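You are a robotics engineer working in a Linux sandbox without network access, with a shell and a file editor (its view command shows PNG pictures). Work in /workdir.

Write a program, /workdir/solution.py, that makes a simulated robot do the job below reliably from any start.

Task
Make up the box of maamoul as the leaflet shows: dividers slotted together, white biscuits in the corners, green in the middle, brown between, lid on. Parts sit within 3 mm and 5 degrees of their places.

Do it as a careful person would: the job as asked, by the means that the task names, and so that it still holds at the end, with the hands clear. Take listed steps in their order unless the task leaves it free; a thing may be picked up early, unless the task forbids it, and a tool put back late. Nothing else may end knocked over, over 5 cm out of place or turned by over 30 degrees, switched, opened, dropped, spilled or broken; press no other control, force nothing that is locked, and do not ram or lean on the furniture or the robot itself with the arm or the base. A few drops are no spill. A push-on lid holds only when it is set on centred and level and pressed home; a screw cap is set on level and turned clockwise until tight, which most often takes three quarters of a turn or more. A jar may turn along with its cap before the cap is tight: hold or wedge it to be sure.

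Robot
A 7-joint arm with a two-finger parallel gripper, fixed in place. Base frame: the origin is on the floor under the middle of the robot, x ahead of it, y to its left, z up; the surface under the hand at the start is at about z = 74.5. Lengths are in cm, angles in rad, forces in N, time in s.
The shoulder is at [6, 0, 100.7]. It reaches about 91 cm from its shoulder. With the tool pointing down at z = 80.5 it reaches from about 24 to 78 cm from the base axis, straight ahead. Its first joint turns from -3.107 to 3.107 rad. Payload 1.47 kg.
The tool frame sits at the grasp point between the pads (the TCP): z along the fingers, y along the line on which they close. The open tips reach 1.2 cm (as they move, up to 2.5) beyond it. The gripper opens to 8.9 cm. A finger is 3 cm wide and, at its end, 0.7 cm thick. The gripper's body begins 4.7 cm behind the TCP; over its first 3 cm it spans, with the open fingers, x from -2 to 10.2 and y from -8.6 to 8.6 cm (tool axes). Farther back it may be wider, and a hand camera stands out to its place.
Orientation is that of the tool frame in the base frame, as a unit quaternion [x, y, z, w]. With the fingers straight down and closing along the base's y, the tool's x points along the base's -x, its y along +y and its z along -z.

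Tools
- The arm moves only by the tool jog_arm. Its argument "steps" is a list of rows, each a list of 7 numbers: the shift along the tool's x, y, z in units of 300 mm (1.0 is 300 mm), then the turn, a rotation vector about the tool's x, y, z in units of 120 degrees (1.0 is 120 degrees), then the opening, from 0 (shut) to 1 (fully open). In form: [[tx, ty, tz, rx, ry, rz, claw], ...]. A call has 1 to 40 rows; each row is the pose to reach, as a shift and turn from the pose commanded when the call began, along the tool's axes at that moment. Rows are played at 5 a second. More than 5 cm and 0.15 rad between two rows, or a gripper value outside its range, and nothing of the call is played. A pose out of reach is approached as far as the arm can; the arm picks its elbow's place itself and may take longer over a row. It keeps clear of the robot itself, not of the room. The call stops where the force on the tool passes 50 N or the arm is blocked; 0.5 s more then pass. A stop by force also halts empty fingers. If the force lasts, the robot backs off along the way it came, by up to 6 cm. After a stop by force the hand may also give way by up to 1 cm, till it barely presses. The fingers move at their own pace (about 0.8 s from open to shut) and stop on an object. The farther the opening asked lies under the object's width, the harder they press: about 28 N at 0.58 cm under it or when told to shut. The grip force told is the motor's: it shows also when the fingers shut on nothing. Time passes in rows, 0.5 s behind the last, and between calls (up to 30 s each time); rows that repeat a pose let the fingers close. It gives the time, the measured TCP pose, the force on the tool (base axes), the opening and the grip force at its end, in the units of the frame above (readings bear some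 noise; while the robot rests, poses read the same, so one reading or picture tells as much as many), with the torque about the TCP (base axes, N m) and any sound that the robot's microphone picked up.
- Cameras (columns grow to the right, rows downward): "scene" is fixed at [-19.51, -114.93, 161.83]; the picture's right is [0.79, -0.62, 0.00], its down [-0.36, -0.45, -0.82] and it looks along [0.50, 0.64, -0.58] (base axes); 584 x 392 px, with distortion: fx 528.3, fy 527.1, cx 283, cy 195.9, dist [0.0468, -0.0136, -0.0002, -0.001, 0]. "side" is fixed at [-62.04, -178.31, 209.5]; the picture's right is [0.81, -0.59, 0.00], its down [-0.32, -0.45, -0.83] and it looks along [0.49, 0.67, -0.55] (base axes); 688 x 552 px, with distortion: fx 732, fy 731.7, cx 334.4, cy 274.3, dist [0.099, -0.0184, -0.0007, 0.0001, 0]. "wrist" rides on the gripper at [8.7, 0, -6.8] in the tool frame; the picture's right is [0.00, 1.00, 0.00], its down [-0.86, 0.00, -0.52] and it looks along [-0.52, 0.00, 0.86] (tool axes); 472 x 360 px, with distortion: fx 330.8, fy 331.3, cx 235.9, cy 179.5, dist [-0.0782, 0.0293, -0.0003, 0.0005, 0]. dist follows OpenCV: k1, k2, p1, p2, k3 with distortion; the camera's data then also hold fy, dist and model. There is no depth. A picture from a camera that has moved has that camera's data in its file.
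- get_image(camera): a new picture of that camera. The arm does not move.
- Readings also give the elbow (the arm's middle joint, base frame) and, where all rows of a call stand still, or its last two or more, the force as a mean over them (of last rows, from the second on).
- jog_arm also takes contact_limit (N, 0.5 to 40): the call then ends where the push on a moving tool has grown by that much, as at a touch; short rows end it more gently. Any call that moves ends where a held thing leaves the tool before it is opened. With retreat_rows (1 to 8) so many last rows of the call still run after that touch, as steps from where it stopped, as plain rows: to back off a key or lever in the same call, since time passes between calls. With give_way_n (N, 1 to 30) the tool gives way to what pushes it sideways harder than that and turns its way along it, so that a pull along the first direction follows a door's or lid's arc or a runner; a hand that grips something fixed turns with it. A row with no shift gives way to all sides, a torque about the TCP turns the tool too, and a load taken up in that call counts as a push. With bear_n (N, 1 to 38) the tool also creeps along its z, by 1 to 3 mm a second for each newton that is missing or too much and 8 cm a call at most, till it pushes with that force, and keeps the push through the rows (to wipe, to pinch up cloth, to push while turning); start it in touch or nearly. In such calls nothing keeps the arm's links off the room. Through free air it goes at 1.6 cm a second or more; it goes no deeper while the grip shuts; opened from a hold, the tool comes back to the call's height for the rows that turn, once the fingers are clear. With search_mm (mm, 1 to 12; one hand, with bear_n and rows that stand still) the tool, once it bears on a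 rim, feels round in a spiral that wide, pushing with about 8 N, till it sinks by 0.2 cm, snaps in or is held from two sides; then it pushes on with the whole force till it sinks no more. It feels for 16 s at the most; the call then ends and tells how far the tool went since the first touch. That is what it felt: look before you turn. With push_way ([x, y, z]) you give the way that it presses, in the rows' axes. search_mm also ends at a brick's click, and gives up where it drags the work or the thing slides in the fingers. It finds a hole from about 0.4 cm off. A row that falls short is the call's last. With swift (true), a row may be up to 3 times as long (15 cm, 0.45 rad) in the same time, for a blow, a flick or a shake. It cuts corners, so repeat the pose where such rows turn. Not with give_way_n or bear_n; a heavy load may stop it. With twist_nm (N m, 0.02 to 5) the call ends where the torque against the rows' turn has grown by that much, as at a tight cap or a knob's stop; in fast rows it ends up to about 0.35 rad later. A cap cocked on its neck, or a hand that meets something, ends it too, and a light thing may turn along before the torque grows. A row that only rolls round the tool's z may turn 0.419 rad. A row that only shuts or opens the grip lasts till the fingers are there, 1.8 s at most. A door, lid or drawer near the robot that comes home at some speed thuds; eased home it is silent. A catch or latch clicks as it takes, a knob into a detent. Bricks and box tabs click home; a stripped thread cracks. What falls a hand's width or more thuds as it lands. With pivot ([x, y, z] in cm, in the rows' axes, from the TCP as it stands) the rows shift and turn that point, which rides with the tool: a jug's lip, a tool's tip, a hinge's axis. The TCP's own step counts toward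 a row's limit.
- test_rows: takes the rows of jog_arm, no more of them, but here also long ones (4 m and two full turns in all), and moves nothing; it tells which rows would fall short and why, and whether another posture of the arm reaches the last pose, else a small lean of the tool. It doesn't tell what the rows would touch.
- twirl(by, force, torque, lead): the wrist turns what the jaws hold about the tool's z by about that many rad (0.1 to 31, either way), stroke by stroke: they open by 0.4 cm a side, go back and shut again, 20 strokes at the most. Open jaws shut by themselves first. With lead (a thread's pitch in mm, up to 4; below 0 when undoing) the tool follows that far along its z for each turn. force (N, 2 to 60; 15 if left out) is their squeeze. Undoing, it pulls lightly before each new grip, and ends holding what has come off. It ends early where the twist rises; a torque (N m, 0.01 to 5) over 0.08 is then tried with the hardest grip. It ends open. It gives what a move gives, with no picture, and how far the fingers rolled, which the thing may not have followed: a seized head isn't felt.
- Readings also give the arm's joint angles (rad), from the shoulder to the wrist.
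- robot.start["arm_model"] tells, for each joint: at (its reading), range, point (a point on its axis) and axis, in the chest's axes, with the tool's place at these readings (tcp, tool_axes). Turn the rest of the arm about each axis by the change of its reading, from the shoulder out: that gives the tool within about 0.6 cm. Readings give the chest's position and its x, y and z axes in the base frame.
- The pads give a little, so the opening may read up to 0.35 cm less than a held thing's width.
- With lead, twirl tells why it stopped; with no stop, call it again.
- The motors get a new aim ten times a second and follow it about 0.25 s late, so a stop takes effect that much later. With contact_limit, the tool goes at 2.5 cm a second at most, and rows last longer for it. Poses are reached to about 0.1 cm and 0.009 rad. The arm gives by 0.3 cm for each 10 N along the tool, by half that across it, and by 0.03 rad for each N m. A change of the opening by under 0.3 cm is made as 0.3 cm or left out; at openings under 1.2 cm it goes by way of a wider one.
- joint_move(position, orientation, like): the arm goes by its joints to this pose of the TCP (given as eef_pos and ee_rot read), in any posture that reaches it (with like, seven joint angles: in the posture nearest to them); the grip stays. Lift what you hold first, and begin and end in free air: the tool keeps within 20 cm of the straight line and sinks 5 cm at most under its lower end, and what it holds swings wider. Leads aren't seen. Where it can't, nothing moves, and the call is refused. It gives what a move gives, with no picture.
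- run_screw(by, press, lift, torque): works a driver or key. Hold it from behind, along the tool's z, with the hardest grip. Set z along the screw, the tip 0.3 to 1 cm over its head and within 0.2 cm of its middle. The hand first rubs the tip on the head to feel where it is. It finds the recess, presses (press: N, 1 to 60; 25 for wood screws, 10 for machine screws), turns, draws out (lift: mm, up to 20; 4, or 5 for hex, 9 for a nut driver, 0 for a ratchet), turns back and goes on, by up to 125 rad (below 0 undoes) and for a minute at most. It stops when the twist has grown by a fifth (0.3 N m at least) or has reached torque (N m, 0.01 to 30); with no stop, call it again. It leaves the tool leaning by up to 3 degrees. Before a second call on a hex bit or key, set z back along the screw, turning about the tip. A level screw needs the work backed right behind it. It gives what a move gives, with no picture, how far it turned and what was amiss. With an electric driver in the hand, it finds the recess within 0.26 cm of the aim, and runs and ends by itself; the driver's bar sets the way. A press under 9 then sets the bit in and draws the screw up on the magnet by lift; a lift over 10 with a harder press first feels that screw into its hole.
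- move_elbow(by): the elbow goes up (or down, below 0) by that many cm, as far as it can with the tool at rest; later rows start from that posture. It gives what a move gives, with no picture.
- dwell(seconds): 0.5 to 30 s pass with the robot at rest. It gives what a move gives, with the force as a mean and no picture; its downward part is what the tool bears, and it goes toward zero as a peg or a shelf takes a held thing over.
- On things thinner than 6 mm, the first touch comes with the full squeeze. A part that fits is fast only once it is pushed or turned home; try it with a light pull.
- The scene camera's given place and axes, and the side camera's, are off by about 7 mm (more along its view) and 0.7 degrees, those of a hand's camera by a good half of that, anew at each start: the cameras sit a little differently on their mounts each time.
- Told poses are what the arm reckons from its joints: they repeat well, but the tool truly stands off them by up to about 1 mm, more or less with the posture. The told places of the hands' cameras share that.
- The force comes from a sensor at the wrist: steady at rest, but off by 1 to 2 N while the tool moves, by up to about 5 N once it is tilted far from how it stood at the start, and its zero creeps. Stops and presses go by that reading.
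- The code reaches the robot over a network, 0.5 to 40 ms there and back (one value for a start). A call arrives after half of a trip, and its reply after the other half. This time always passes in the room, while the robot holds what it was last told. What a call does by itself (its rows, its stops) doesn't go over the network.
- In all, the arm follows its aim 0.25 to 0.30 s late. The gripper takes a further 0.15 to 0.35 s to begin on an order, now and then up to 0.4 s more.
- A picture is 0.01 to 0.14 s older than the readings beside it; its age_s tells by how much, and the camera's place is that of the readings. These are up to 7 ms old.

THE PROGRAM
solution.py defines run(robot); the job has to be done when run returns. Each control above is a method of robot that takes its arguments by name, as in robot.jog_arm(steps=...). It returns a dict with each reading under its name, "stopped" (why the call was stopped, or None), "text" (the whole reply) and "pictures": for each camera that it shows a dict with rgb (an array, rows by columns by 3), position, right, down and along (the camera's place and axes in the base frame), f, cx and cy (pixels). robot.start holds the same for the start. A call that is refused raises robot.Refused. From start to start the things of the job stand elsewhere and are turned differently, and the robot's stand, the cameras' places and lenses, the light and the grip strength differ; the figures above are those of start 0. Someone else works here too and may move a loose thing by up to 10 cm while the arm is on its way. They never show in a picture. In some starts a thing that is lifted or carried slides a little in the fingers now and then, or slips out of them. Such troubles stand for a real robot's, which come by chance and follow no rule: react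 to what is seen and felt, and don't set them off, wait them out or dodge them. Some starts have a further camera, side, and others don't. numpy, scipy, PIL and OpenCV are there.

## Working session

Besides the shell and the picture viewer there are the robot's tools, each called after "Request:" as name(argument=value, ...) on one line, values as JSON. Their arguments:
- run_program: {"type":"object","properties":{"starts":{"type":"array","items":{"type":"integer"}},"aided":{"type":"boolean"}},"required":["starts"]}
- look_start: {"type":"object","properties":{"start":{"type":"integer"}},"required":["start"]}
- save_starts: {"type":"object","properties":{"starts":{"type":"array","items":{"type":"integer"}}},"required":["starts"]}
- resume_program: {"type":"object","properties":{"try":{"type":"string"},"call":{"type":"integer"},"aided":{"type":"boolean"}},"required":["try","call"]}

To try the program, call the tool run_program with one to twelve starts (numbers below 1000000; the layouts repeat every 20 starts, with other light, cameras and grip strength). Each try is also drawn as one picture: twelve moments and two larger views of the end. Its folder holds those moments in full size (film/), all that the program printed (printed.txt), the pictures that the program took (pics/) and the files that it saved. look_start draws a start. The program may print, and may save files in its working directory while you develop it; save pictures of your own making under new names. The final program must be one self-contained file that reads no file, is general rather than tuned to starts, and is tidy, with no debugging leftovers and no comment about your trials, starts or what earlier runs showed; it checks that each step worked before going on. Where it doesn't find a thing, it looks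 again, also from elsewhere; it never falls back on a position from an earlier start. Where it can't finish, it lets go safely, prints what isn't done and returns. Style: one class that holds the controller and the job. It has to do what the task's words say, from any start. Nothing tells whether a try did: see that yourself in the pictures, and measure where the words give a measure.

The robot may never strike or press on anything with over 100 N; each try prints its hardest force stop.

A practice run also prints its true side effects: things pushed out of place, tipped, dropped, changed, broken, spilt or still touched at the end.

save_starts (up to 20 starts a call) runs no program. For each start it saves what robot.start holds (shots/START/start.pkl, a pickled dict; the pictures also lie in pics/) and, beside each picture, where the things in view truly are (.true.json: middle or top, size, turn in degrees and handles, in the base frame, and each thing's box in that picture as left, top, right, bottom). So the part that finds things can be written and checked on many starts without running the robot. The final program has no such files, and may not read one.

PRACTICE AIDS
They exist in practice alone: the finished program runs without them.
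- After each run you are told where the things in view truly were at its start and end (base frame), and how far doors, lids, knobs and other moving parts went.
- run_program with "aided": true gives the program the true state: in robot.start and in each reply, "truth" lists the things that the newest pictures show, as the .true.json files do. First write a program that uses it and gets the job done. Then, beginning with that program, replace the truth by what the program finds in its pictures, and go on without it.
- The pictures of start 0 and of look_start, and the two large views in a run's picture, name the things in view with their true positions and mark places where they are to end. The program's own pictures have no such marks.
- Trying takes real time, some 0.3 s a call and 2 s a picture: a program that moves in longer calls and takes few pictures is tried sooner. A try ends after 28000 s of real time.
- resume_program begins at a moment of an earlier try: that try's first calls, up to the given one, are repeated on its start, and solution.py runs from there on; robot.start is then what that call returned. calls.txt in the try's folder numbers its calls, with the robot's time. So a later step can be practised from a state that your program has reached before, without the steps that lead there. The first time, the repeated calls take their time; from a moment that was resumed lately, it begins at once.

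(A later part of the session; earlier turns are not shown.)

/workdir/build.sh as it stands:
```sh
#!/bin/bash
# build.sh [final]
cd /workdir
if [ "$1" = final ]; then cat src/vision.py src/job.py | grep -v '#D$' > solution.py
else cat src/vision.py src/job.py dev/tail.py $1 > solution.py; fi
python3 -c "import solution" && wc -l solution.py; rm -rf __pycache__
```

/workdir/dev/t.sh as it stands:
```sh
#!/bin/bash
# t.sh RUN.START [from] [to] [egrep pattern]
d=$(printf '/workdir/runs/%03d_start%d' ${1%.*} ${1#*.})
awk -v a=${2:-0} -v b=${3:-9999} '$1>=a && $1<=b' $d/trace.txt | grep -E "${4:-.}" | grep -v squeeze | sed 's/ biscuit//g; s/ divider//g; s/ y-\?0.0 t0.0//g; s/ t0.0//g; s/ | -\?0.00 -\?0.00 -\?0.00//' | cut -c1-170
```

Request:
run_program(starts=[119], aided=true)

```text
start 119: the program ran to its end; ended at 488 s after 215 calls; force stops 0; side effects: none; picture: runs/037_start119/film.png
truly, at the start (base frame, cm): inlaid box middle [54.5, -18.3, 76.8], turned -92.0 degrees; long divider middle [49.5, 5.2, 76.3], turned 0.0 degrees; short divider middle [45.6, -34.4, 76.3], turned -3.0 degrees; long divider middle [49.5, 0.4, 76.3], turned 0.0 degrees; short divider middle [45.4, -39.0, 76.3], turned -3.0 degrees; walnut maamoul middle [42.0, 23.4, 76.3], turned -90.0 degrees; walnut maamoul middle [42.0, 17.4, 76.3], turned -53.0 degrees; walnut maamoul middle [49.5, 23.4, 76.3], turned -16.0 degrees; walnut maamoul middle [57.0, 23.4, 76.3], turned 21.0 degrees; date maamoul middle [42.0, 11.4, 76.0], turned -90.0 degrees; date maamoul middle [49.5, 17.4, 76.0], turned -53.0 degrees; date maamoul middle [49.5, 11.4, 76.0], turned -16.0 degrees; date maamoul middle [57.0, 17.4, 76.0], turned 21.0 degrees; pistachio maamoul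 middle [57.0, 11.4, 76.1], turned -90.0 degrees; inlaid box lid middle [44.9, -51.6, 76.6], turned -3.0 degrees; balcony door left sash middle [63.9, 44.1, 110.7], slid to 0.0 (shut 0.0, open 60.0)
truly, at the end (base frame, cm): inlaid box middle [55.2, -18.4, 76.8], turned -92.0 degrees; long divider middle [58.1, -18.5, 76.4], turned -92.0 degrees; short divider middle [55.1, -21.6, 76.4], turned -2.0 degrees; long divider middle [52.3, -18.3, 76.4], turned -92.0 degrees; short divider middle [55.3, -15.2, 76.4], turned -2.0 degrees; walnut maamoul middle [42.0, 23.4, 76.3], turned -90.0 degrees; walnut maamoul middle [42.0, 17.4, 76.3], turned -53.0 degrees; walnut maamoul middle [49.5, 23.4, 76.3], turned -16.0 degrees; walnut maamoul middle [57.0, 23.4, 76.3], turned 21.0 degrees; date maamoul middle [42.0, 11.4, 76.0], turned -90.0 degrees; date maamoul middle [49.5, 17.4, 76.0], turned -53.0 degrees; date maamoul middle [49.5, 11.4, 76.0], turned -16.0 degrees; date maamoul middle [57.0, 17.4, 76.0], turned 21.0 degrees; pistachio maamoul middle [57.0, 11.4, 76.1], turned -90.0 degrees; inlaid box lid middle [44.9, -51.6, 76.6], turned -3.0 degrees; maamoul tray middle [49.5, 12.1, 75.1], turned -90.0 degrees
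truly, parts that move: balcony door left sash slides from 0 (shut) to 600 (open) mm: 0 at the start, 0 to 0 on the way, 0 at the end
Trouble with a long divider: test
Trouble with a long divider: the fingers met something on their way
The box is made up.
```

```bash
cd /workdir && ./build.sh final; bash dev/t.sh 37.119 0 999 'BIAS|ENTER|TROUBLE|FALLEN|STOOD' | sed -E 's/^[0-9]+ //; s/, /,/g' | cut -c1-48 | tr '\n' ' ' | sed 's/BIAS/\nB/g'
```

```text
1318 solution.py

B [0.    0.182 0.005] TROUBLE test (51.43 0.44 79.57 y-0.2 t12.5) [0.4 FALLEN (49.46 2.56 75.50 | 1.66 -0.02 -0.19) (0. TROUBLE the fingers met something on their way ( ENTER True [-1.9,0.8,8.9] -0.27 ENTER True [0.1,0.0,-0.5] 0.01 
B [0.    0.182 0.005] FALLEN (49.46 2.57 75.48 | 1.56 0.03 -0.19) (0.0 STOOD (-0.01 0.07 -1.19 | 0.52 -0.12 -0.02) 0.36 ENTER False [-1.1,-1.4,1.2] -0.03 ENTER True [-1.0,1.2,3.6] -0.22 ENTER False [-0.2,0.5,0.9] -0.14 ENTER True [0.3,0.0,-0.8] 0.02 
B [-0.056 -0.07  -0.003] ENTER True [0.4,-0.3,-0.4] -0.0 
B [-0.087  0.034 -0.003] ENTER True [0.6,-0.1,-0.5] 0.02 
```

```bash
cd /workdir && ./build.sh final && grep -cE 'trace|#D|LOG|truth|pickle|brief' solution.py; cp solution.py keep/solution_038.py; rm -rf keep/src_038; cp -r src keep/src_038
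```

```text
1318 solution.py
0
```

Request:
run_program(starts=[122,123,124,125,126,127,128,129,130,131,132,133])

```text
start 122: the program ran to its end; ended at 624 s after 321 calls; force stops 0; side effects: none; picture: runs/038_start122/film.png
truly, at the start (base frame, cm): inlaid box middle [45.0, 29.0, 76.8], turned -41.0 degrees; long divider middle [31.3, 45.8, 76.3], turned 45.0 degrees; short divider middle [60.7, 15.5, 76.3], turned 44.0 degrees; long divider middle [34.7, 42.4, 76.3], turned 45.0 degrees; short divider middle [63.9, 12.2, 76.3], turned 44.0 degrees; walnut maamoul middle [13.1, 53.3, 76.3], turned -45.0 degrees; walnut maamoul middle [17.4, 49.1, 76.3], turned -8.0 degrees; walnut maamoul middle [18.4, 58.6, 76.3], turned 29.0 degrees; walnut maamoul middle [23.7, 63.9, 76.3], turned 66.0 degrees; date maamoul middle [21.6, 44.8, 76.0], turned -45.0 degrees; date maamoul middle [22.7, 54.4, 76.0], turned -8.0 degrees; date maamoul middle [26.9, 49.2, 76.0], turned 46.0 degrees; date maamoul middle [28.0, 59.7, 76.0], turned 66.0 degrees; pistachio maamoul middle [32.2, 55.4, 76.1], turned -45.0 degrees; inlaid box lid middle [71.3, 3.2, 76.6], turned -138.0 degrees; maamoul box leaflet middle [68.3, 49.5, 87.8], turned -45.0 degrees
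truly, at the end (base frame, cm): inlaid box middle [45.1, 28.9, 76.8], turned -41.0 degrees; long divider middle [43.2, 26.8, 76.4], turned -41.0 degrees; short divider middle [47.5, 26.8, 76.4], turned 49.0 degrees; long divider middle [47.0, 31.1, 76.4], turned -41.0 degrees; short divider middle [42.7, 31.1, 76.4], turned 48.0 degrees; walnut maamoul middle [53.6, 29.0, 76.4], turned -127.0 degrees; walnut maamoul middle [44.1, 37.4, 76.4], turned -18.0 degrees; walnut maamoul middle [46.1, 20.3, 76.4], turned 17.0 degrees; walnut maamoul middle [36.4, 28.8, 76.4], turned -71.0 degrees; date maamoul middle [49.8, 24.7, 76.1], turned -156.0 degrees; date maamoul middle [41.2, 24.6, 76.1], turned -51.0 degrees; date maamoul middle [48.9, 33.2, 76.1], turned 16.0 degrees; date maamoul middle [40.3, 33.1, 76.1], turned 63.0 degrees; pistachio maamoul middle [45.0, 28.9, 76.2], turned -136.0 degrees; inlaid box lid middle [45.0, 28.9, 80.1], turned -41.0 degrees
The box is made up.

start 123: the program ran to its end; ended at 634 s after 331 calls; force stops 0; side effects: none; picture: runs/038_start123/film.png
truly, at the start (base frame, cm): inlaid box middle [47.5, 6.6, 76.8], turned -109.0 degrees; long divider middle [49.5, 30.2, 76.3], turned 0.0 degrees; short divider middle [45.9, -12.9, 76.3], turned 5.0 degrees; long divider middle [49.5, 25.4, 76.3], turned 0.0 degrees; short divider middle [46.3, -17.5, 76.3], turned 5.0 degrees; walnut maamoul middle [42.0, 48.4, 76.3], turned -90.0 degrees; walnut maamoul middle [42.0, 42.4, 76.3], turned -53.0 degrees; walnut maamoul middle [49.5, 48.4, 76.3], turned -16.0 degrees; walnut maamoul middle [57.0, 48.4, 76.3], turned 21.0 degrees; date maamoul middle [42.0, 36.4, 76.0], turned -90.0 degrees; date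 maamoul middle [49.5, 42.4, 76.0], turned -53.0 degrees; date maamoul middle [49.5, 36.4, 76.0], turned -16.0 degrees; date maamoul middle [57.0, 42.4, 76.0], turned 21.0 degrees; pistachio maamoul middle [57.0, 36.4, 76.1], turned -90.0 degrees; inlaid box lid middle [47.4, -30.0, 76.6], turned 5.0 degrees; maamoul tray middle [49.5, 37.2, 75.1], turned -90.0 degrees
truly, at the end (base frame, cm): inlaid box middle [47.5, 6.7, 76.8], turned -109.0 degrees; long divider middle [44.7, 7.6, 76.4], turned 71.0 degrees; short divider middle [46.4, 3.7, 76.4], turned -19.0 degrees; long divider middle [50.2, 5.7, 76.4], turned 71.0 degrees; short divider middle [48.5, 9.7, 76.4], turned -19.0 degrees; walnut maamoul middle [55.1, 10.9, 76.4], turned -122.0 degrees; walnut maamoul middle [39.9, 2.5, 76.4], turned -80.0 degrees; walnut maamoul middle [50.9, -1.3, 76.4], turned -123.0 degrees; walnut maamoul middle [44.0, 14.7, 76.4], turned -134.0 degrees; date maamoul middle [49.5, 12.8, 76.1], turned -63.0 degrees; date maamoul middle [45.4, 0.6, 76.1], turned 153.0 degrees; date maamoul middle [53.0, 4.8, 76.1], turned -73.0 degrees; date maamoul middle [42.0, 8.5, 76.1], turned -34.0 degrees; pistachio maamoul middle [47.4, 6.7, 76.2], turned -145.0 degrees; inlaid box lid middle [47.5, 6.6, 80.1], turned 71.0 degrees
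The box is made up.

start 124: the program ran to its end; ended at 644 s after 335 calls; force stops 0; side effects: none; picture: runs/038_start124/film.png
truly, at the start (base frame, cm): inlaid box middle [43.2, 33.7, 76.8], turned -44.0 degrees; long divider middle [26.2, 47.8, 76.3], turned 43.0 degrees; short divider middle [56.1, 21.1, 76.3], turned 37.0 degrees; long divider middle [29.5, 44.3, 76.3], turned 43.0 degrees; short divider middle [58.9, 17.4, 76.3], turned 37.0 degrees; walnut maamoul middle [8.3, 55.9, 76.3], turned -47.0 degrees; walnut maamoul middle [12.4, 51.5, 76.3], turned -10.0 degrees; walnut maamoul middle [13.8, 61.0, 76.3], turned 27.0 degrees; walnut maamoul middle [19.3, 66.2, 76.3], turned 64.0 degrees; date maamoul middle [16.5, 47.1, 76.0], turned -47.0 degrees; date maamoul middle [17.9, 56.7, 76.0], turned -10.0 degrees; date maamoul middle [22.0, 52.3, 76.0], turned 27.0 degrees; date maamoul middle [23.4, 61.8, 76.0], turned 64.0 degrees; pistachio maamoul middle [27.5, 57.4, 76.1], turned -47.0 degrees; inlaid box lid middle [66.4, 7.3, 76.6], turned 37.0 degrees; maamoul tray middle [21.4, 52.9, 75.1], turned -47.0 degrees
truly, at the end (base frame, cm): inlaid box middle [44.1, 34.0, 76.8], turned -45.0 degrees; long divider middle [42.1, 32.0, 76.4], turned -45.0 degrees; short divider middle [46.5, 31.8, 76.4], turned 45.0 degrees; long divider middle [46.2, 36.1, 76.4], turned -45.0 degrees; short divider middle [41.9, 36.3, 76.4], turned 45.0 degrees; walnut maamoul middle [52.7, 33.6, 76.4], turned -131.0 degrees; walnut maamoul middle [43.7, 42.7, 76.4], turned -23.0 degrees; walnut maamoul middle [44.6, 25.4, 76.4], turned 25.0 degrees; walnut maamoul middle [35.6, 34.4, 76.4], turned -9.0 degrees; date maamoul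 middle [48.7, 29.6, 76.1], turned -170.0 degrees; date maamoul middle [48.3, 38.2, 76.1], turned -42.0 degrees; date maamoul middle [40.1, 29.9, 76.1], turned 2.0 degrees; date maamoul middle [39.6, 38.6, 76.1], turned 109.0 degrees; pistachio maamoul middle [44.1, 34.1, 76.2], turned -91.0 degrees; inlaid box lid middle [44.2, 34.1, 80.1], turned 135.0 degrees
The box is made up.

start 125: the program ran to its end; ended at 648 s after 326 calls; force stops 0; side effects: none; picture: runs/038_start125/film.png
truly, at the start (base frame, cm): inlaid box middle [49.9, 23.8, 76.8], turned -50.0 degrees; long divider middle [34.8, 42.2, 76.3], turned 45.0 degrees; short divider middle [64.9, 12.7, 76.3], turned 36.0 degrees; long divider middle [38.2, 38.8, 76.3], turned 45.0 degrees; short divider middle [67.6, 8.9, 76.3], turned 36.0 degrees; walnut maamoul middle [16.7, 49.8, 76.3], turned -45.0 degrees; walnut maamoul middle [20.9, 45.5, 76.3], turned -8.0 degrees; walnut maamoul middle [22.0, 55.1, 76.3], turned 29.0 degrees; walnut maamoul middle [27.3, 60.4, 76.3], turned 66.0 degrees; date maamoul middle [25.2, 41.3, 76.0], turned -45.0 degrees; date maamoul middle [26.2, 50.9, 76.0], turned -8.0 degrees; date maamoul middle [30.5, 46.6, 76.0], turned 29.0 degrees; date maamoul middle [31.5, 56.2, 76.0], turned 66.0 degrees; pistachio maamoul middle [35.8, 51.9, 76.1], turned -45.0 degrees; inlaid box lid middle [75.0, -1.3, 76.6], turned 36.0 degrees; maamoul tray middle [29.9, 47.2, 75.1], turned -45.0 degrees
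truly, at the end (base frame, cm): inlaid box middle [50.2, 23.9, 76.8], turned -49.0 degrees; long divider middle [48.0, 22.0, 76.4], turned -49.0 degrees; short divider middle [52.3, 21.5, 76.4], turned 41.0 degrees; long divider middle [52.4, 25.8, 76.4], turned -49.0 degrees; short divider middle [48.1, 26.4, 76.4], turned 41.0 degrees; walnut maamoul middle [49.9, 15.2, 76.4], turned -44.0 degrees; walnut maamoul middle [50.5, 32.6, 76.4], turned -26.0 degrees; walnut maamoul middle [58.7, 22.9, 76.4], turned -59.0 degrees; walnut maamoul middle [41.6, 25.1, 76.4], turned -79.0 degrees; date maamoul middle [54.4, 19.1, 76.1], turned -156.0 degrees; date maamoul middle [54.6, 27.7, 76.1], turned -39.0 degrees; date maamoul middle [45.8, 20.2, 76.1], turned 7.0 degrees; date maamoul middle [46.1, 28.7, 76.1], turned 90.0 degrees; pistachio maamoul middle [50.2, 24.0, 76.2], turned -112.0 degrees; inlaid box lid middle [50.3, 23.9, 80.1], turned 131.0 degrees
The box is made up.

start 126: the program ran to its end; ended at 625 s after 329 calls; force stops 0; side effects: none; picture: runs/038_start126/film.png
truly, at the start (base frame, cm): inlaid box middle [53.9, 23.8, 76.8], turned -42.0 degrees; long divider middle [35.6, 42.0, 76.3], turned 46.0 degrees; short divider middle [63.4, 10.3, 76.3], turned 42.0 degrees; long divider middle [39.1, 38.6, 76.3], turned 46.0 degrees; short divider middle [66.5, 6.9, 76.3], turned 42.0 degrees; walnut maamoul middle [17.4, 49.3, 76.3], turned -44.0 degrees; walnut maamoul middle [20.6, 45.0, 76.3], turned -45.0 degrees; walnut maamoul middle [22.6, 54.7, 76.3], turned 30.0 degrees; walnut maamoul middle [27.8, 60.0, 76.3], turned 67.0 degrees; date maamoul middle [26.0, 40.9, 76.0], turned -44.0 degrees; date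 maamoul middle [26.9, 50.5, 76.0], turned -7.0 degrees; date maamoul middle [31.2, 46.3, 76.0], turned 30.0 degrees; date maamoul middle [32.1, 55.8, 76.0], turned 67.0 degrees; pistachio maamoul middle [36.4, 51.7, 76.1], turned -44.0 degrees; inlaid box lid middle [75.0, -2.4, 76.6], turned 42.0 degrees; maamoul tray middle [30.6, 46.8, 75.1], turned -44.0 degrees
truly, at the end (base frame, cm): inlaid box middle [53.9, 24.0, 76.8], turned -42.0 degrees; long divider middle [52.0, 21.8, 76.4], turned -42.0 degrees; short divider middle [56.3, 21.9, 76.4], turned 48.0 degrees; long divider middle [55.9, 26.1, 76.4], turned -42.0 degrees; short divider middle [51.6, 26.1, 76.4], turned 48.0 degrees; walnut maamoul middle [53.2, 32.5, 76.4], turned -37.0 degrees; walnut maamoul middle [62.6, 23.9, 76.4], turned -114.0 degrees; walnut maamoul middle [54.8, 15.5, 76.4], turned 42.0 degrees; walnut maamoul middle [45.2, 24.0, 76.4], turned -65.0 degrees; date maamoul middle [58.7, 19.7, 76.1], turned -148.0 degrees; date maamoul middle [57.8, 28.3, 76.1], turned -27.0 degrees; date maamoul middle [50.1, 19.7, 76.1], turned 15.0 degrees; date maamoul middle [49.2, 28.3, 76.1], turned 83.0 degrees; pistachio maamoul middle [54.0, 23.9, 76.2], turned -116.0 degrees; inlaid box lid middle [53.9, 24.0, 80.1], turned 138.0 degrees
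The box is made up.

start 127: the program ran to its end; ended at 650 s after 340 calls; force stops 0; side effects: none; picture: runs/038_start127/film.png
truly, at the start (base frame, cm): inlaid box middle [52.3, -0.9, 76.8], turned -94.0 degrees; long divider middle [49.5, 20.2, 76.3], turned 0.0 degrees; short divider middle [47.6, -19.3, 76.3], turned -6.0 degrees; long divider middle [49.5, 15.4, 76.3], turned 0.0 degrees; short divider middle [47.2, -23.9, 76.3], turned -6.0 degrees; walnut maamoul middle [42.0, 38.4, 76.3], turned -90.0 degrees; walnut maamoul middle [42.0, 32.4, 76.3], turned -53.0 degrees; walnut maamoul middle [49.5, 38.4, 76.3], turned -16.0 degrees; walnut maamoul middle [57.0, 38.4, 76.3], turned 21.0 degrees; date maamoul middle [42.0, 26.4, 76.0], turned -90.0 degrees; date maamoul middle [48.1, 32.6, 76.0], turned 1.0 degrees; date maamoul middle [49.5, 26.4, 76.0], turned -16.0 degrees; date maamoul middle [57.0, 32.4, 76.0], turned 21.0 degrees; pistachio maamoul middle [57.0, 26.4, 76.1], turned -90.0 degrees; inlaid box lid middle [45.9, -36.4, 76.6], turned -6.0 degrees; maamoul tray middle [49.5, 27.2, 75.1], turned -90.0 degrees
truly, at the end (base frame, cm): inlaid box middle [52.3, -0.8, 76.8], turned -94.0 degrees; long divider middle [49.4, -0.6, 76.4], turned 86.0 degrees; short divider middle [52.1, -4.1, 76.4], turned -4.0 degrees; long divider middle [55.2, -1.1, 76.4], turned 86.0 degrees; short divider middle [52.6, 2.4, 76.4], turned -4.0 degrees; walnut maamoul middle [57.6, -7.6, 76.4], turned -177.0 degrees; walnut maamoul middle [46.1, -6.8, 76.4], turned -63.0 degrees; walnut maamoul middle [58.6, 5.0, 76.4], turned -23.0 degrees; walnut maamoul middle [46.9, 6.2, 76.4], turned -59.0 degrees; date maamoul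 middle [46.5, -0.4, 76.1], turned -132.0 degrees; date maamoul middle [51.8, -7.2, 76.1], turned -132.0 degrees; date maamoul middle [58.1, -1.2, 76.1], turned -49.0 degrees; date maamoul middle [52.7, 5.5, 76.1], turned 71.0 degrees; pistachio maamoul middle [52.2, -0.7, 76.2], turned -121.0 degrees; inlaid box lid middle [52.3, -0.8, 80.1], turned 86.0 degrees; maamoul box leaflet middle [76.7, 6.3, 87.8], turned -90.0 degrees
The box is made up.

start 128: the program ran to its end; ended at 640 s after 316 calls; force stops 0; side effects: none; picture: runs/038_start128/film.png
truly, at the start (base frame, cm): inlaid box middle [51.0, -8.0, 76.8], turned -86.0 degrees; long divider middle [49.5, 15.2, 76.3], turned 0.0 degrees; short divider middle [43.8, -25.0, 76.3], turned 1.0 degrees; long divider middle [49.5, 10.4, 76.3], turned 0.0 degrees; short divider middle [43.9, -29.6, 76.3], turned 1.0 degrees; walnut maamoul middle [42.0, 33.4, 76.3], turned -90.0 degrees; walnut maamoul middle [42.0, 27.4, 76.3], turned -53.0 degrees; walnut maamoul middle [49.5, 33.4, 76.3], turned -16.0 degrees; walnut maamoul middle [57.0, 33.4, 76.3], turned 21.0 degrees; date maamoul middle [43.5, 19.5, 76.0], turned -179.0 degrees; date maamoul middle [49.5, 27.4, 76.0], turned -53.0 degrees; date maamoul middle [49.5, 21.4, 76.0], turned -16.0 degrees; date maamoul middle [57.0, 27.4, 76.0], turned 21.0 degrees; pistachio maamoul middle [57.0, 21.4, 76.1], turned -90.0 degrees; inlaid box lid middle [44.2, -42.2, 76.6], turned 1.0 degrees; balcony door left sash middle [63.9, 54.1, 110.7], slid to 0.0 (shut 0.0, open 60.0)
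truly, at the end (base frame, cm): inlaid box middle [51.1, -8.1, 76.8], turned -87.0 degrees; long divider middle [48.2, -8.3, 76.4], turned -87.0 degrees; short divider middle [51.3, -11.3, 76.4], turned 4.0 degrees; long divider middle [54.0, -7.9, 76.4], turned -86.0 degrees; short divider middle [50.9, -4.9, 76.4], turned 3.0 degrees; walnut maamoul middle [56.5, -1.4, 76.4], turned -93.0 degrees; walnut maamoul middle [57.4, -14.2, 76.4], turned -125.0 degrees; walnut maamoul middle [45.6, -14.8, 76.4], turned -12.0 degrees; walnut maamoul middle [44.9, -2.1, 76.4], turned -120.0 degrees; date maamoul middle [45.3, -8.4, 76.1], turned 158.0 degrees; date maamoul middle [51.5, -14.5, 76.1], turned -172.0 degrees; date maamoul middle [57.0, -7.8, 76.1], turned -41.0 degrees; date maamoul middle [50.7, -1.7, 76.1], turned 41.0 degrees; pistachio maamoul middle [51.1, -8.1, 76.2], turned -157.0 degrees; inlaid box lid middle [51.1, -8.1, 80.1], turned 93.0 degrees
truly, parts that move: balcony door left sash slides from 0 (shut) to 600 (open) mm: 0 at the start, 0 to 0 on the way, 0 at the end
The box is made up.

start 129: the program ran to its end; ended at 658 s after 334 calls; force stops 0; side effects: none; picture: runs/038_start129/film.png
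truly, at the start (base frame, cm): inlaid box middle [48.6, 35.9, 76.8], turned -33.0 degrees; long divider middle [31.7, 54.1, 76.3], turned 45.0 degrees; short divider middle [60.5, 21.0, 76.3], turned 41.0 degrees; long divider middle [35.1, 50.7, 76.3], turned 45.0 degrees; short divider middle [63.6, 17.6, 76.3], turned 41.0 degrees; walnut maamoul middle [13.6, 61.7, 76.3], turned -45.0 degrees; walnut maamoul middle [17.8, 57.5, 76.3], turned -8.0 degrees; walnut maamoul middle [18.9, 67.0, 76.3], turned 29.0 degrees; walnut maamoul middle [24.2, 72.3, 76.3], turned 66.0 degrees; date maamoul middle [22.0, 53.2, 76.0], turned -45.0 degrees; date maamoul middle [23.1, 62.8, 76.0], turned -8.0 degrees; date maamoul middle [27.4, 58.5, 76.0], turned 29.0 degrees; date maamoul middle [28.4, 68.1, 76.0], turned 66.0 degrees; pistachio maamoul middle [32.7, 63.8, 76.1], turned -45.0 degrees; inlaid box lid middle [71.9, 8.1, 76.6], turned 41.0 degrees; maamoul tray middle [26.8, 59.1, 75.1], turned -45.0 degrees
truly, at the end (base frame, cm): inlaid box middle [48.7, 36.0, 76.8], turned -34.0 degrees; long divider middle [47.1, 33.6, 76.4], turned -34.0 degrees; short divider middle [51.4, 34.3, 76.4], turned 56.0 degrees; long divider middle [50.3, 38.5, 76.4], turned -34.0 degrees; short divider middle [46.0, 37.8, 76.4], turned 56.0 degrees; walnut maamoul middle [57.2, 37.2, 76.4], turned -119.0 degrees; walnut maamoul middle [46.6, 44.4, 76.4], turned -6.0 degrees; walnut maamoul middle [50.8, 27.7, 76.4], turned -11.0 degrees; walnut maamoul middle [40.2, 34.7, 76.4], turned -46.0 degrees; date maamoul middle [54.0, 32.5, 76.1], turned -151.0 degrees; date maamoul middle [52.0, 40.9, 76.1], turned -80.0 degrees; date maamoul middle [45.5, 31.3, 76.1], turned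 -30.0 degrees; date maamoul middle [43.4, 39.6, 76.1], turned 70.0 degrees; pistachio maamoul middle [48.8, 36.1, 76.2], turned -147.0 degrees; inlaid box lid middle [48.7, 36.0, 80.1], turned 146.0 degrees
The box is made up.

start 130: the program ran to its end; ended at 652 s after 336 calls; force stops 0; side effects: none; picture: runs/038_start130/film.png
truly, at the start (base frame, cm): inlaid box middle [50.4, 39.1, 76.8], turned -46.0 degrees; long divider middle [35.8, 57.0, 76.3], turned 45.0 degrees; short divider middle [64.6, 24.9, 76.3], turned 35.0 degrees; long divider middle [39.2, 53.6, 76.3], turned 45.0 degrees; short divider middle [67.3, 21.1, 76.3], turned 35.0 degrees; walnut maamoul middle [17.7, 64.5, 76.3], turned -45.0 degrees; walnut maamoul middle [21.9, 60.3, 76.3], turned -8.0 degrees; walnut maamoul middle [23.0, 69.8, 76.3], turned 29.0 degrees; walnut maamoul middle [28.3, 75.1, 76.3], turned 66.0 degrees; date maamoul middle [26.1, 56.0, 76.0], turned -45.0 degrees; date maamoul middle [27.2, 65.6, 76.0], turned -8.0 degrees; date maamoul middle [31.4, 61.3, 76.0], turned 29.0 degrees; date maamoul middle [32.5, 70.9, 76.0], turned 66.0 degrees; pistachio maamoul middle [38.6, 67.3, 76.1], turned 111.0 degrees; inlaid box lid middle [74.6, 10.9, 76.6], turned 35.0 degrees; divider tray middle [71.7, 14.9, 75.1], turned -55.0 degrees
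truly, at the end (base frame, cm): inlaid box middle [50.4, 38.9, 76.8], turned -45.0 degrees; long divider middle [48.4, 36.9, 76.4], turned -45.0 degrees; short divider middle [52.7, 36.6, 76.4], turned 45.0 degrees; long divider middle [52.5, 41.0, 76.4], turned -45.0 degrees; short divider middle [48.3, 41.2, 76.4], turned 45.0 degrees; walnut maamoul middle [50.0, 47.6, 76.4], turned -66.0 degrees; walnut maamoul middle [59.1, 38.5, 76.4], turned -96.0 degrees; walnut maamoul middle [50.8, 30.3, 76.4], turned 37.0 degrees; walnut maamoul middle [41.9, 39.5, 76.4], turned -29.0 degrees; date maamoul middle [46.4, 34.8, 76.1], turned -70.0 degrees; date maamoul middle [55.0, 34.3, 76.1], turned -122.0 degrees; date maamoul middle [54.7, 43.0, 76.1], turned 5.0 degrees; date maamoul middle [45.9, 43.4, 76.1], turned 89.0 degrees; pistachio maamoul middle [50.5, 38.9, 76.2], turned 53.0 degrees; inlaid box lid middle [50.4, 38.9, 80.1], turned 135.0 degrees
Trouble with a white biscuit: the white biscuit is not where it was
The box is made up.

start 131: the program ran to its end; ended at 646 s after 340 calls; force stops 0; side effects: none; picture: runs/038_start131/film.png
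truly, at the start (base frame, cm): inlaid box middle [51.6, 42.6, 76.8], turned -42.0 degrees; long divider middle [34.2, 55.5, 76.3], turned 43.0 degrees; short divider middle [64.6, 27.7, 76.3], turned 30.0 degrees; long divider middle [37.4, 51.9, 76.3], turned 43.0 degrees; short divider middle [66.9, 23.8, 76.3], turned 30.0 degrees; walnut maamoul middle [16.3, 63.8, 76.3], turned -47.0 degrees; walnut maamoul middle [20.4, 59.4, 76.3], turned -10.0 degrees; walnut maamoul middle [21.8, 68.9, 76.3], turned 27.0 degrees; walnut maamoul middle [27.3, 73.9, 76.3], turned 64.0 degrees; date maamoul middle [24.4, 54.9, 76.0], turned -47.0 degrees; date maamoul middle [25.9, 64.4, 76.0], turned -10.0 degrees; date maamoul middle [30.0, 60.0, 76.0], turned 27.0 degrees; date maamoul middle [31.4, 69.5, 76.0], turned 64.0 degrees; pistachio maamoul middle [37.3, 64.3, 76.1], turned -23.0 degrees; inlaid box lid middle [73.3, 12.9, 76.6], turned 30.0 degrees; maamoul tray middle [29.4, 60.6, 75.1], turned -47.0 degrees
truly, at the end (base frame, cm): inlaid box middle [51.7, 42.5, 76.8], turned -42.0 degrees; long divider middle [49.8, 40.3, 76.4], turned -42.0 degrees; short divider middle [54.1, 40.3, 76.4], turned 48.0 degrees; long divider middle [53.7, 44.6, 76.4], turned -42.0 degrees; short divider middle [49.4, 44.6, 76.4], turned 48.0 degrees; walnut maamoul middle [60.3, 42.4, 76.4], turned -128.0 degrees; walnut maamoul middle [50.8, 51.0, 76.4], turned -15.0 degrees; walnut maamoul middle [52.6, 33.8, 76.4], turned 34.0 degrees; walnut maamoul middle [43.2, 42.4, 76.4], turned -24.0 degrees; date maamoul middle [56.5, 38.1, 76.1], turned -160.0 degrees; date maamoul middle [55.7, 46.8, 76.1], turned -33.0 degrees; date maamoul middle [47.9, 38.1, 76.1], turned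 4.0 degrees; date maamoul middle [46.9, 46.8, 76.1], turned 102.0 degrees; pistachio maamoul middle [51.7, 42.5, 76.2], turned -82.0 degrees; inlaid box lid middle [51.7, 42.5, 80.1], turned 138.0 degrees
The box is made up.

start 132: the program ran to its end; ended at 628 s after 318 calls; force stops 0; side effects: none; picture: runs/038_start132/film.png
truly, at the start (base frame, cm): inlaid box middle [51.1, 27.4, 76.8], turned -47.0 degrees; long divider middle [33.4, 41.1, 76.3], turned 46.0 degrees; short divider middle [64.8, 13.2, 76.3], turned 31.0 degrees; long divider middle [36.9, 37.8, 76.3], turned 46.0 degrees; short divider middle [67.1, 9.3, 76.3], turned 31.0 degrees; walnut maamoul middle [15.2, 48.5, 76.3], turned -44.0 degrees; walnut maamoul middle [19.5, 44.3, 76.3], turned -7.0 degrees; walnut maamoul middle [20.4, 53.9, 76.3], turned 30.0 degrees; walnut maamoul middle [25.6, 59.2, 76.3], turned 67.0 degrees; date maamoul middle [23.7, 40.1, 76.0], turned -44.0 degrees; date maamoul middle [24.7, 49.7, 76.0], turned -7.0 degrees; date maamoul middle [29.0, 45.5, 76.0], turned 30.0 degrees; date maamoul middle [29.9, 55.0, 76.0], turned 67.0 degrees; pistachio maamoul middle [34.2, 50.8, 76.1], turned -44.0 degrees; inlaid box lid middle [73.6, -1.5, 76.6], turned 31.0 degrees; maamoul tray middle [28.4, 46.0, 75.1], turned -44.0 degrees
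truly, at the end (base frame, cm): inlaid box middle [51.1, 27.1, 76.8], turned -47.0 degrees; long divider middle [49.0, 25.2, 76.4], turned -47.0 degrees; short divider middle [53.3, 24.8, 76.4], turned 43.0 degrees; long divider middle [53.2, 29.1, 76.4], turned -47.0 degrees; short divider middle [49.0, 29.5, 76.4], turned 43.0 degrees; walnut maamoul middle [59.7, 26.5, 76.4], turned -134.0 degrees; walnut maamoul middle [51.3, 18.5, 76.4], turned 3.0 degrees; walnut maamoul middle [50.9, 35.6, 76.4], turned 18.0 degrees; walnut maamoul middle [42.6, 27.8, 76.4], turned 6.0 degrees; date maamoul middle [55.6, 22.4, 76.1], turned -154.0 degrees; date maamoul middle [55.3, 31.0, 76.1], turned -31.0 degrees; date maamoul middle [46.9, 23.2, 76.1], turned 9.0 degrees; date maamoul middle [46.7, 31.8, 76.1], turned 120.0 degrees; pistachio maamoul middle [51.2, 27.1, 76.2], turned -80.0 degrees; inlaid box lid middle [51.1, 27.1, 80.1], turned 133.0 degrees
The box is made up.

start 133: the program ran to its end; ended at 630 s after 314 calls; force stops 0; side effects: none; picture: runs/038_start133/film.png
truly, at the start (base frame, cm): inlaid box middle [53.2, 29.8, 76.8], turned -38.0 degrees; long divider middle [34.8, 42.2, 76.3], turned 45.0 degrees; short divider middle [60.4, 9.0, 76.3], turned 59.0 degrees; long divider middle [38.2, 38.8, 76.3], turned 45.0 degrees; short divider middle [64.4, 6.7, 76.3], turned 59.0 degrees; walnut maamoul middle [16.7, 49.8, 76.3], turned -45.0 degrees; walnut maamoul middle [20.9, 45.5, 76.3], turned -8.0 degrees; walnut maamoul middle [22.0, 55.1, 76.3], turned 29.0 degrees; walnut maamoul middle [27.3, 60.4, 76.3], turned 66.0 degrees; date maamoul middle [25.2, 41.3, 76.0], turned -45.0 degrees; date maamoul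 middle [26.2, 50.9, 76.0], turned -8.0 degrees; date maamoul middle [30.5, 46.6, 76.0], turned 29.0 degrees; date maamoul middle [31.5, 56.2, 76.0], turned 66.0 degrees; pistachio maamoul middle [36.7, 50.9, 76.1], turned -73.0 degrees; inlaid box lid middle [75.1, 0.1, 76.6], turned 59.0 degrees; balcony door left sash middle [17.5, 79.9, 110.7], slid to 0.0 (shut 0.0, open 60.0)
truly, at the end (base frame, cm): inlaid box middle [53.3, 29.9, 76.8], turned -38.0 degrees; long divider middle [51.5, 27.6, 76.4], turned -38.0 degrees; short divider middle [55.8, 27.9, 76.4], turned 52.0 degrees; long divider middle [55.1, 32.2, 76.4], turned -38.0 degrees; short divider middle [50.8, 31.8, 76.4], turned 52.0 degrees; walnut maamoul middle [54.8, 21.3, 76.4], turned -26.0 degrees; walnut maamoul middle [61.9, 30.5, 76.4], turned -85.0 degrees; walnut maamoul middle [51.9, 38.4, 76.4], turned 27.0 degrees; walnut maamoul middle [44.6, 29.3, 76.4], turned -70.0 degrees; date maamoul middle [58.3, 25.9, 76.1], turned -145.0 degrees; date maamoul middle [56.9, 34.4, 76.1], turned -21.0 degrees; date maamoul middle [49.7, 25.4, 76.1], turned 18.0 degrees; date maamoul middle [48.2, 33.8, 76.1], turned 93.0 degrees; pistachio maamoul middle [53.3, 29.8, 76.2], turned -132.0 degrees; inlaid box lid middle [53.2, 29.8, 80.1], turned 142.0 degrees
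truly, parts that move: balcony door left sash slides from 0 (shut) to 600 (open) mm: 0 at the start, 0 to 0 on the way, 0 at the end
Trouble with a white biscuit: the white biscuit is not where it was
The box is made up.
```

```bash
cd /workdir && cmp solution.py keep/solution_038.py && echo same && cat dev/chk.py && cat dev/ps.py && ls && ls runs | tail -20
```

```text
same
"""stdin lines: start boxx boxy yaw  then x y of: 4 dividers, 4 white, 4 brown, green, lid"""
import sys,numpy as np
P=[[2.9j,-2.9j,3.2,-3.2]]*4+[[a*6.4+b*5.8j for a in(1,-1) for b in(1,-1)]]*4+[[6.4,-6.4,5.8j,-5.8j]]*4+[[0],[0]]
for l in sys.stdin:
    v=list(map(float,l.split())); z=(np.array(v[4::2])+1j*np.array(v[5::2])-v[1]-1j*v[2])*np.exp(-1j*np.radians(v[3]))
    e=[min(abs(p-np.array(q))) for p,q in zip(z,P)]; assert len(e)==14
    cells={q[int(np.argmin(abs(p-np.array(q))))] for p,q in zip(z[:13],P)}
    print(int(v[0]),'distinct places',len(cells),'worst mm: dividers %.1f biscuits %.1f lid %.1f'%(10*max(e[:4]),10*max(e[4:13]),10*e[13]))
"""ps.py RUN.START cols scale i j k... : sheet of the i-th pictures (negative from the end; a:b:c ranges)"""
import sys,glob,os,cv2,numpy as np
d='/workdir/runs/%03d_start%d'%tuple(map(int,sys.argv[1].split('.')))
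fs=sorted(glob.glob(d+'/pics/*wrist.png'),key=lambda f:int(os.path.basename(f).split('_')[0]))
calls=[l.split()[0] for l in open(d+'/calls.txt') if 'get_image' in l][-len(fs):]
cols,sc=int(sys.argv[2]),float(sys.argv[3]); idx=[]
for a in sys.argv[4:]: idx+=list(range(*map(int,a.split(':')))) if ':' in a else [int(a)]
ims=[]
for i in idx:
    im=cv2.resize(np.uint8(255*(cv2.imread(fs[i])/255.)**.7),None,fx=sc,fy=sc,interpolation=cv2.INTER_AREA if sc<1 else cv2.INTER_CUBIC)
    cv2.putText(im,'%d c%s'%(i,calls[i]),(4,14),0,.5,(0,255,255),1); ims.append(im)
while len(ims)%cols: ims.append(ims[0]*0)
cv2.imwrite('/workdir/v/s.png',np.vstack([np.hstack(ims[i:i+cols]) for i in range(0,len(ims),cols)]))
build.sh
dev
keep
pics
runs
shots
solution.py
src
start0
v
033_start119
034_start119
034_start120
035_start119
035_start120
035_start20
036_start119
037_start119
038_start122
038_start123
038_start124
038_start125
038_start126
038_start127
038_start128
038_start129
038_start130
038_start131
038_start132
038_start133
```

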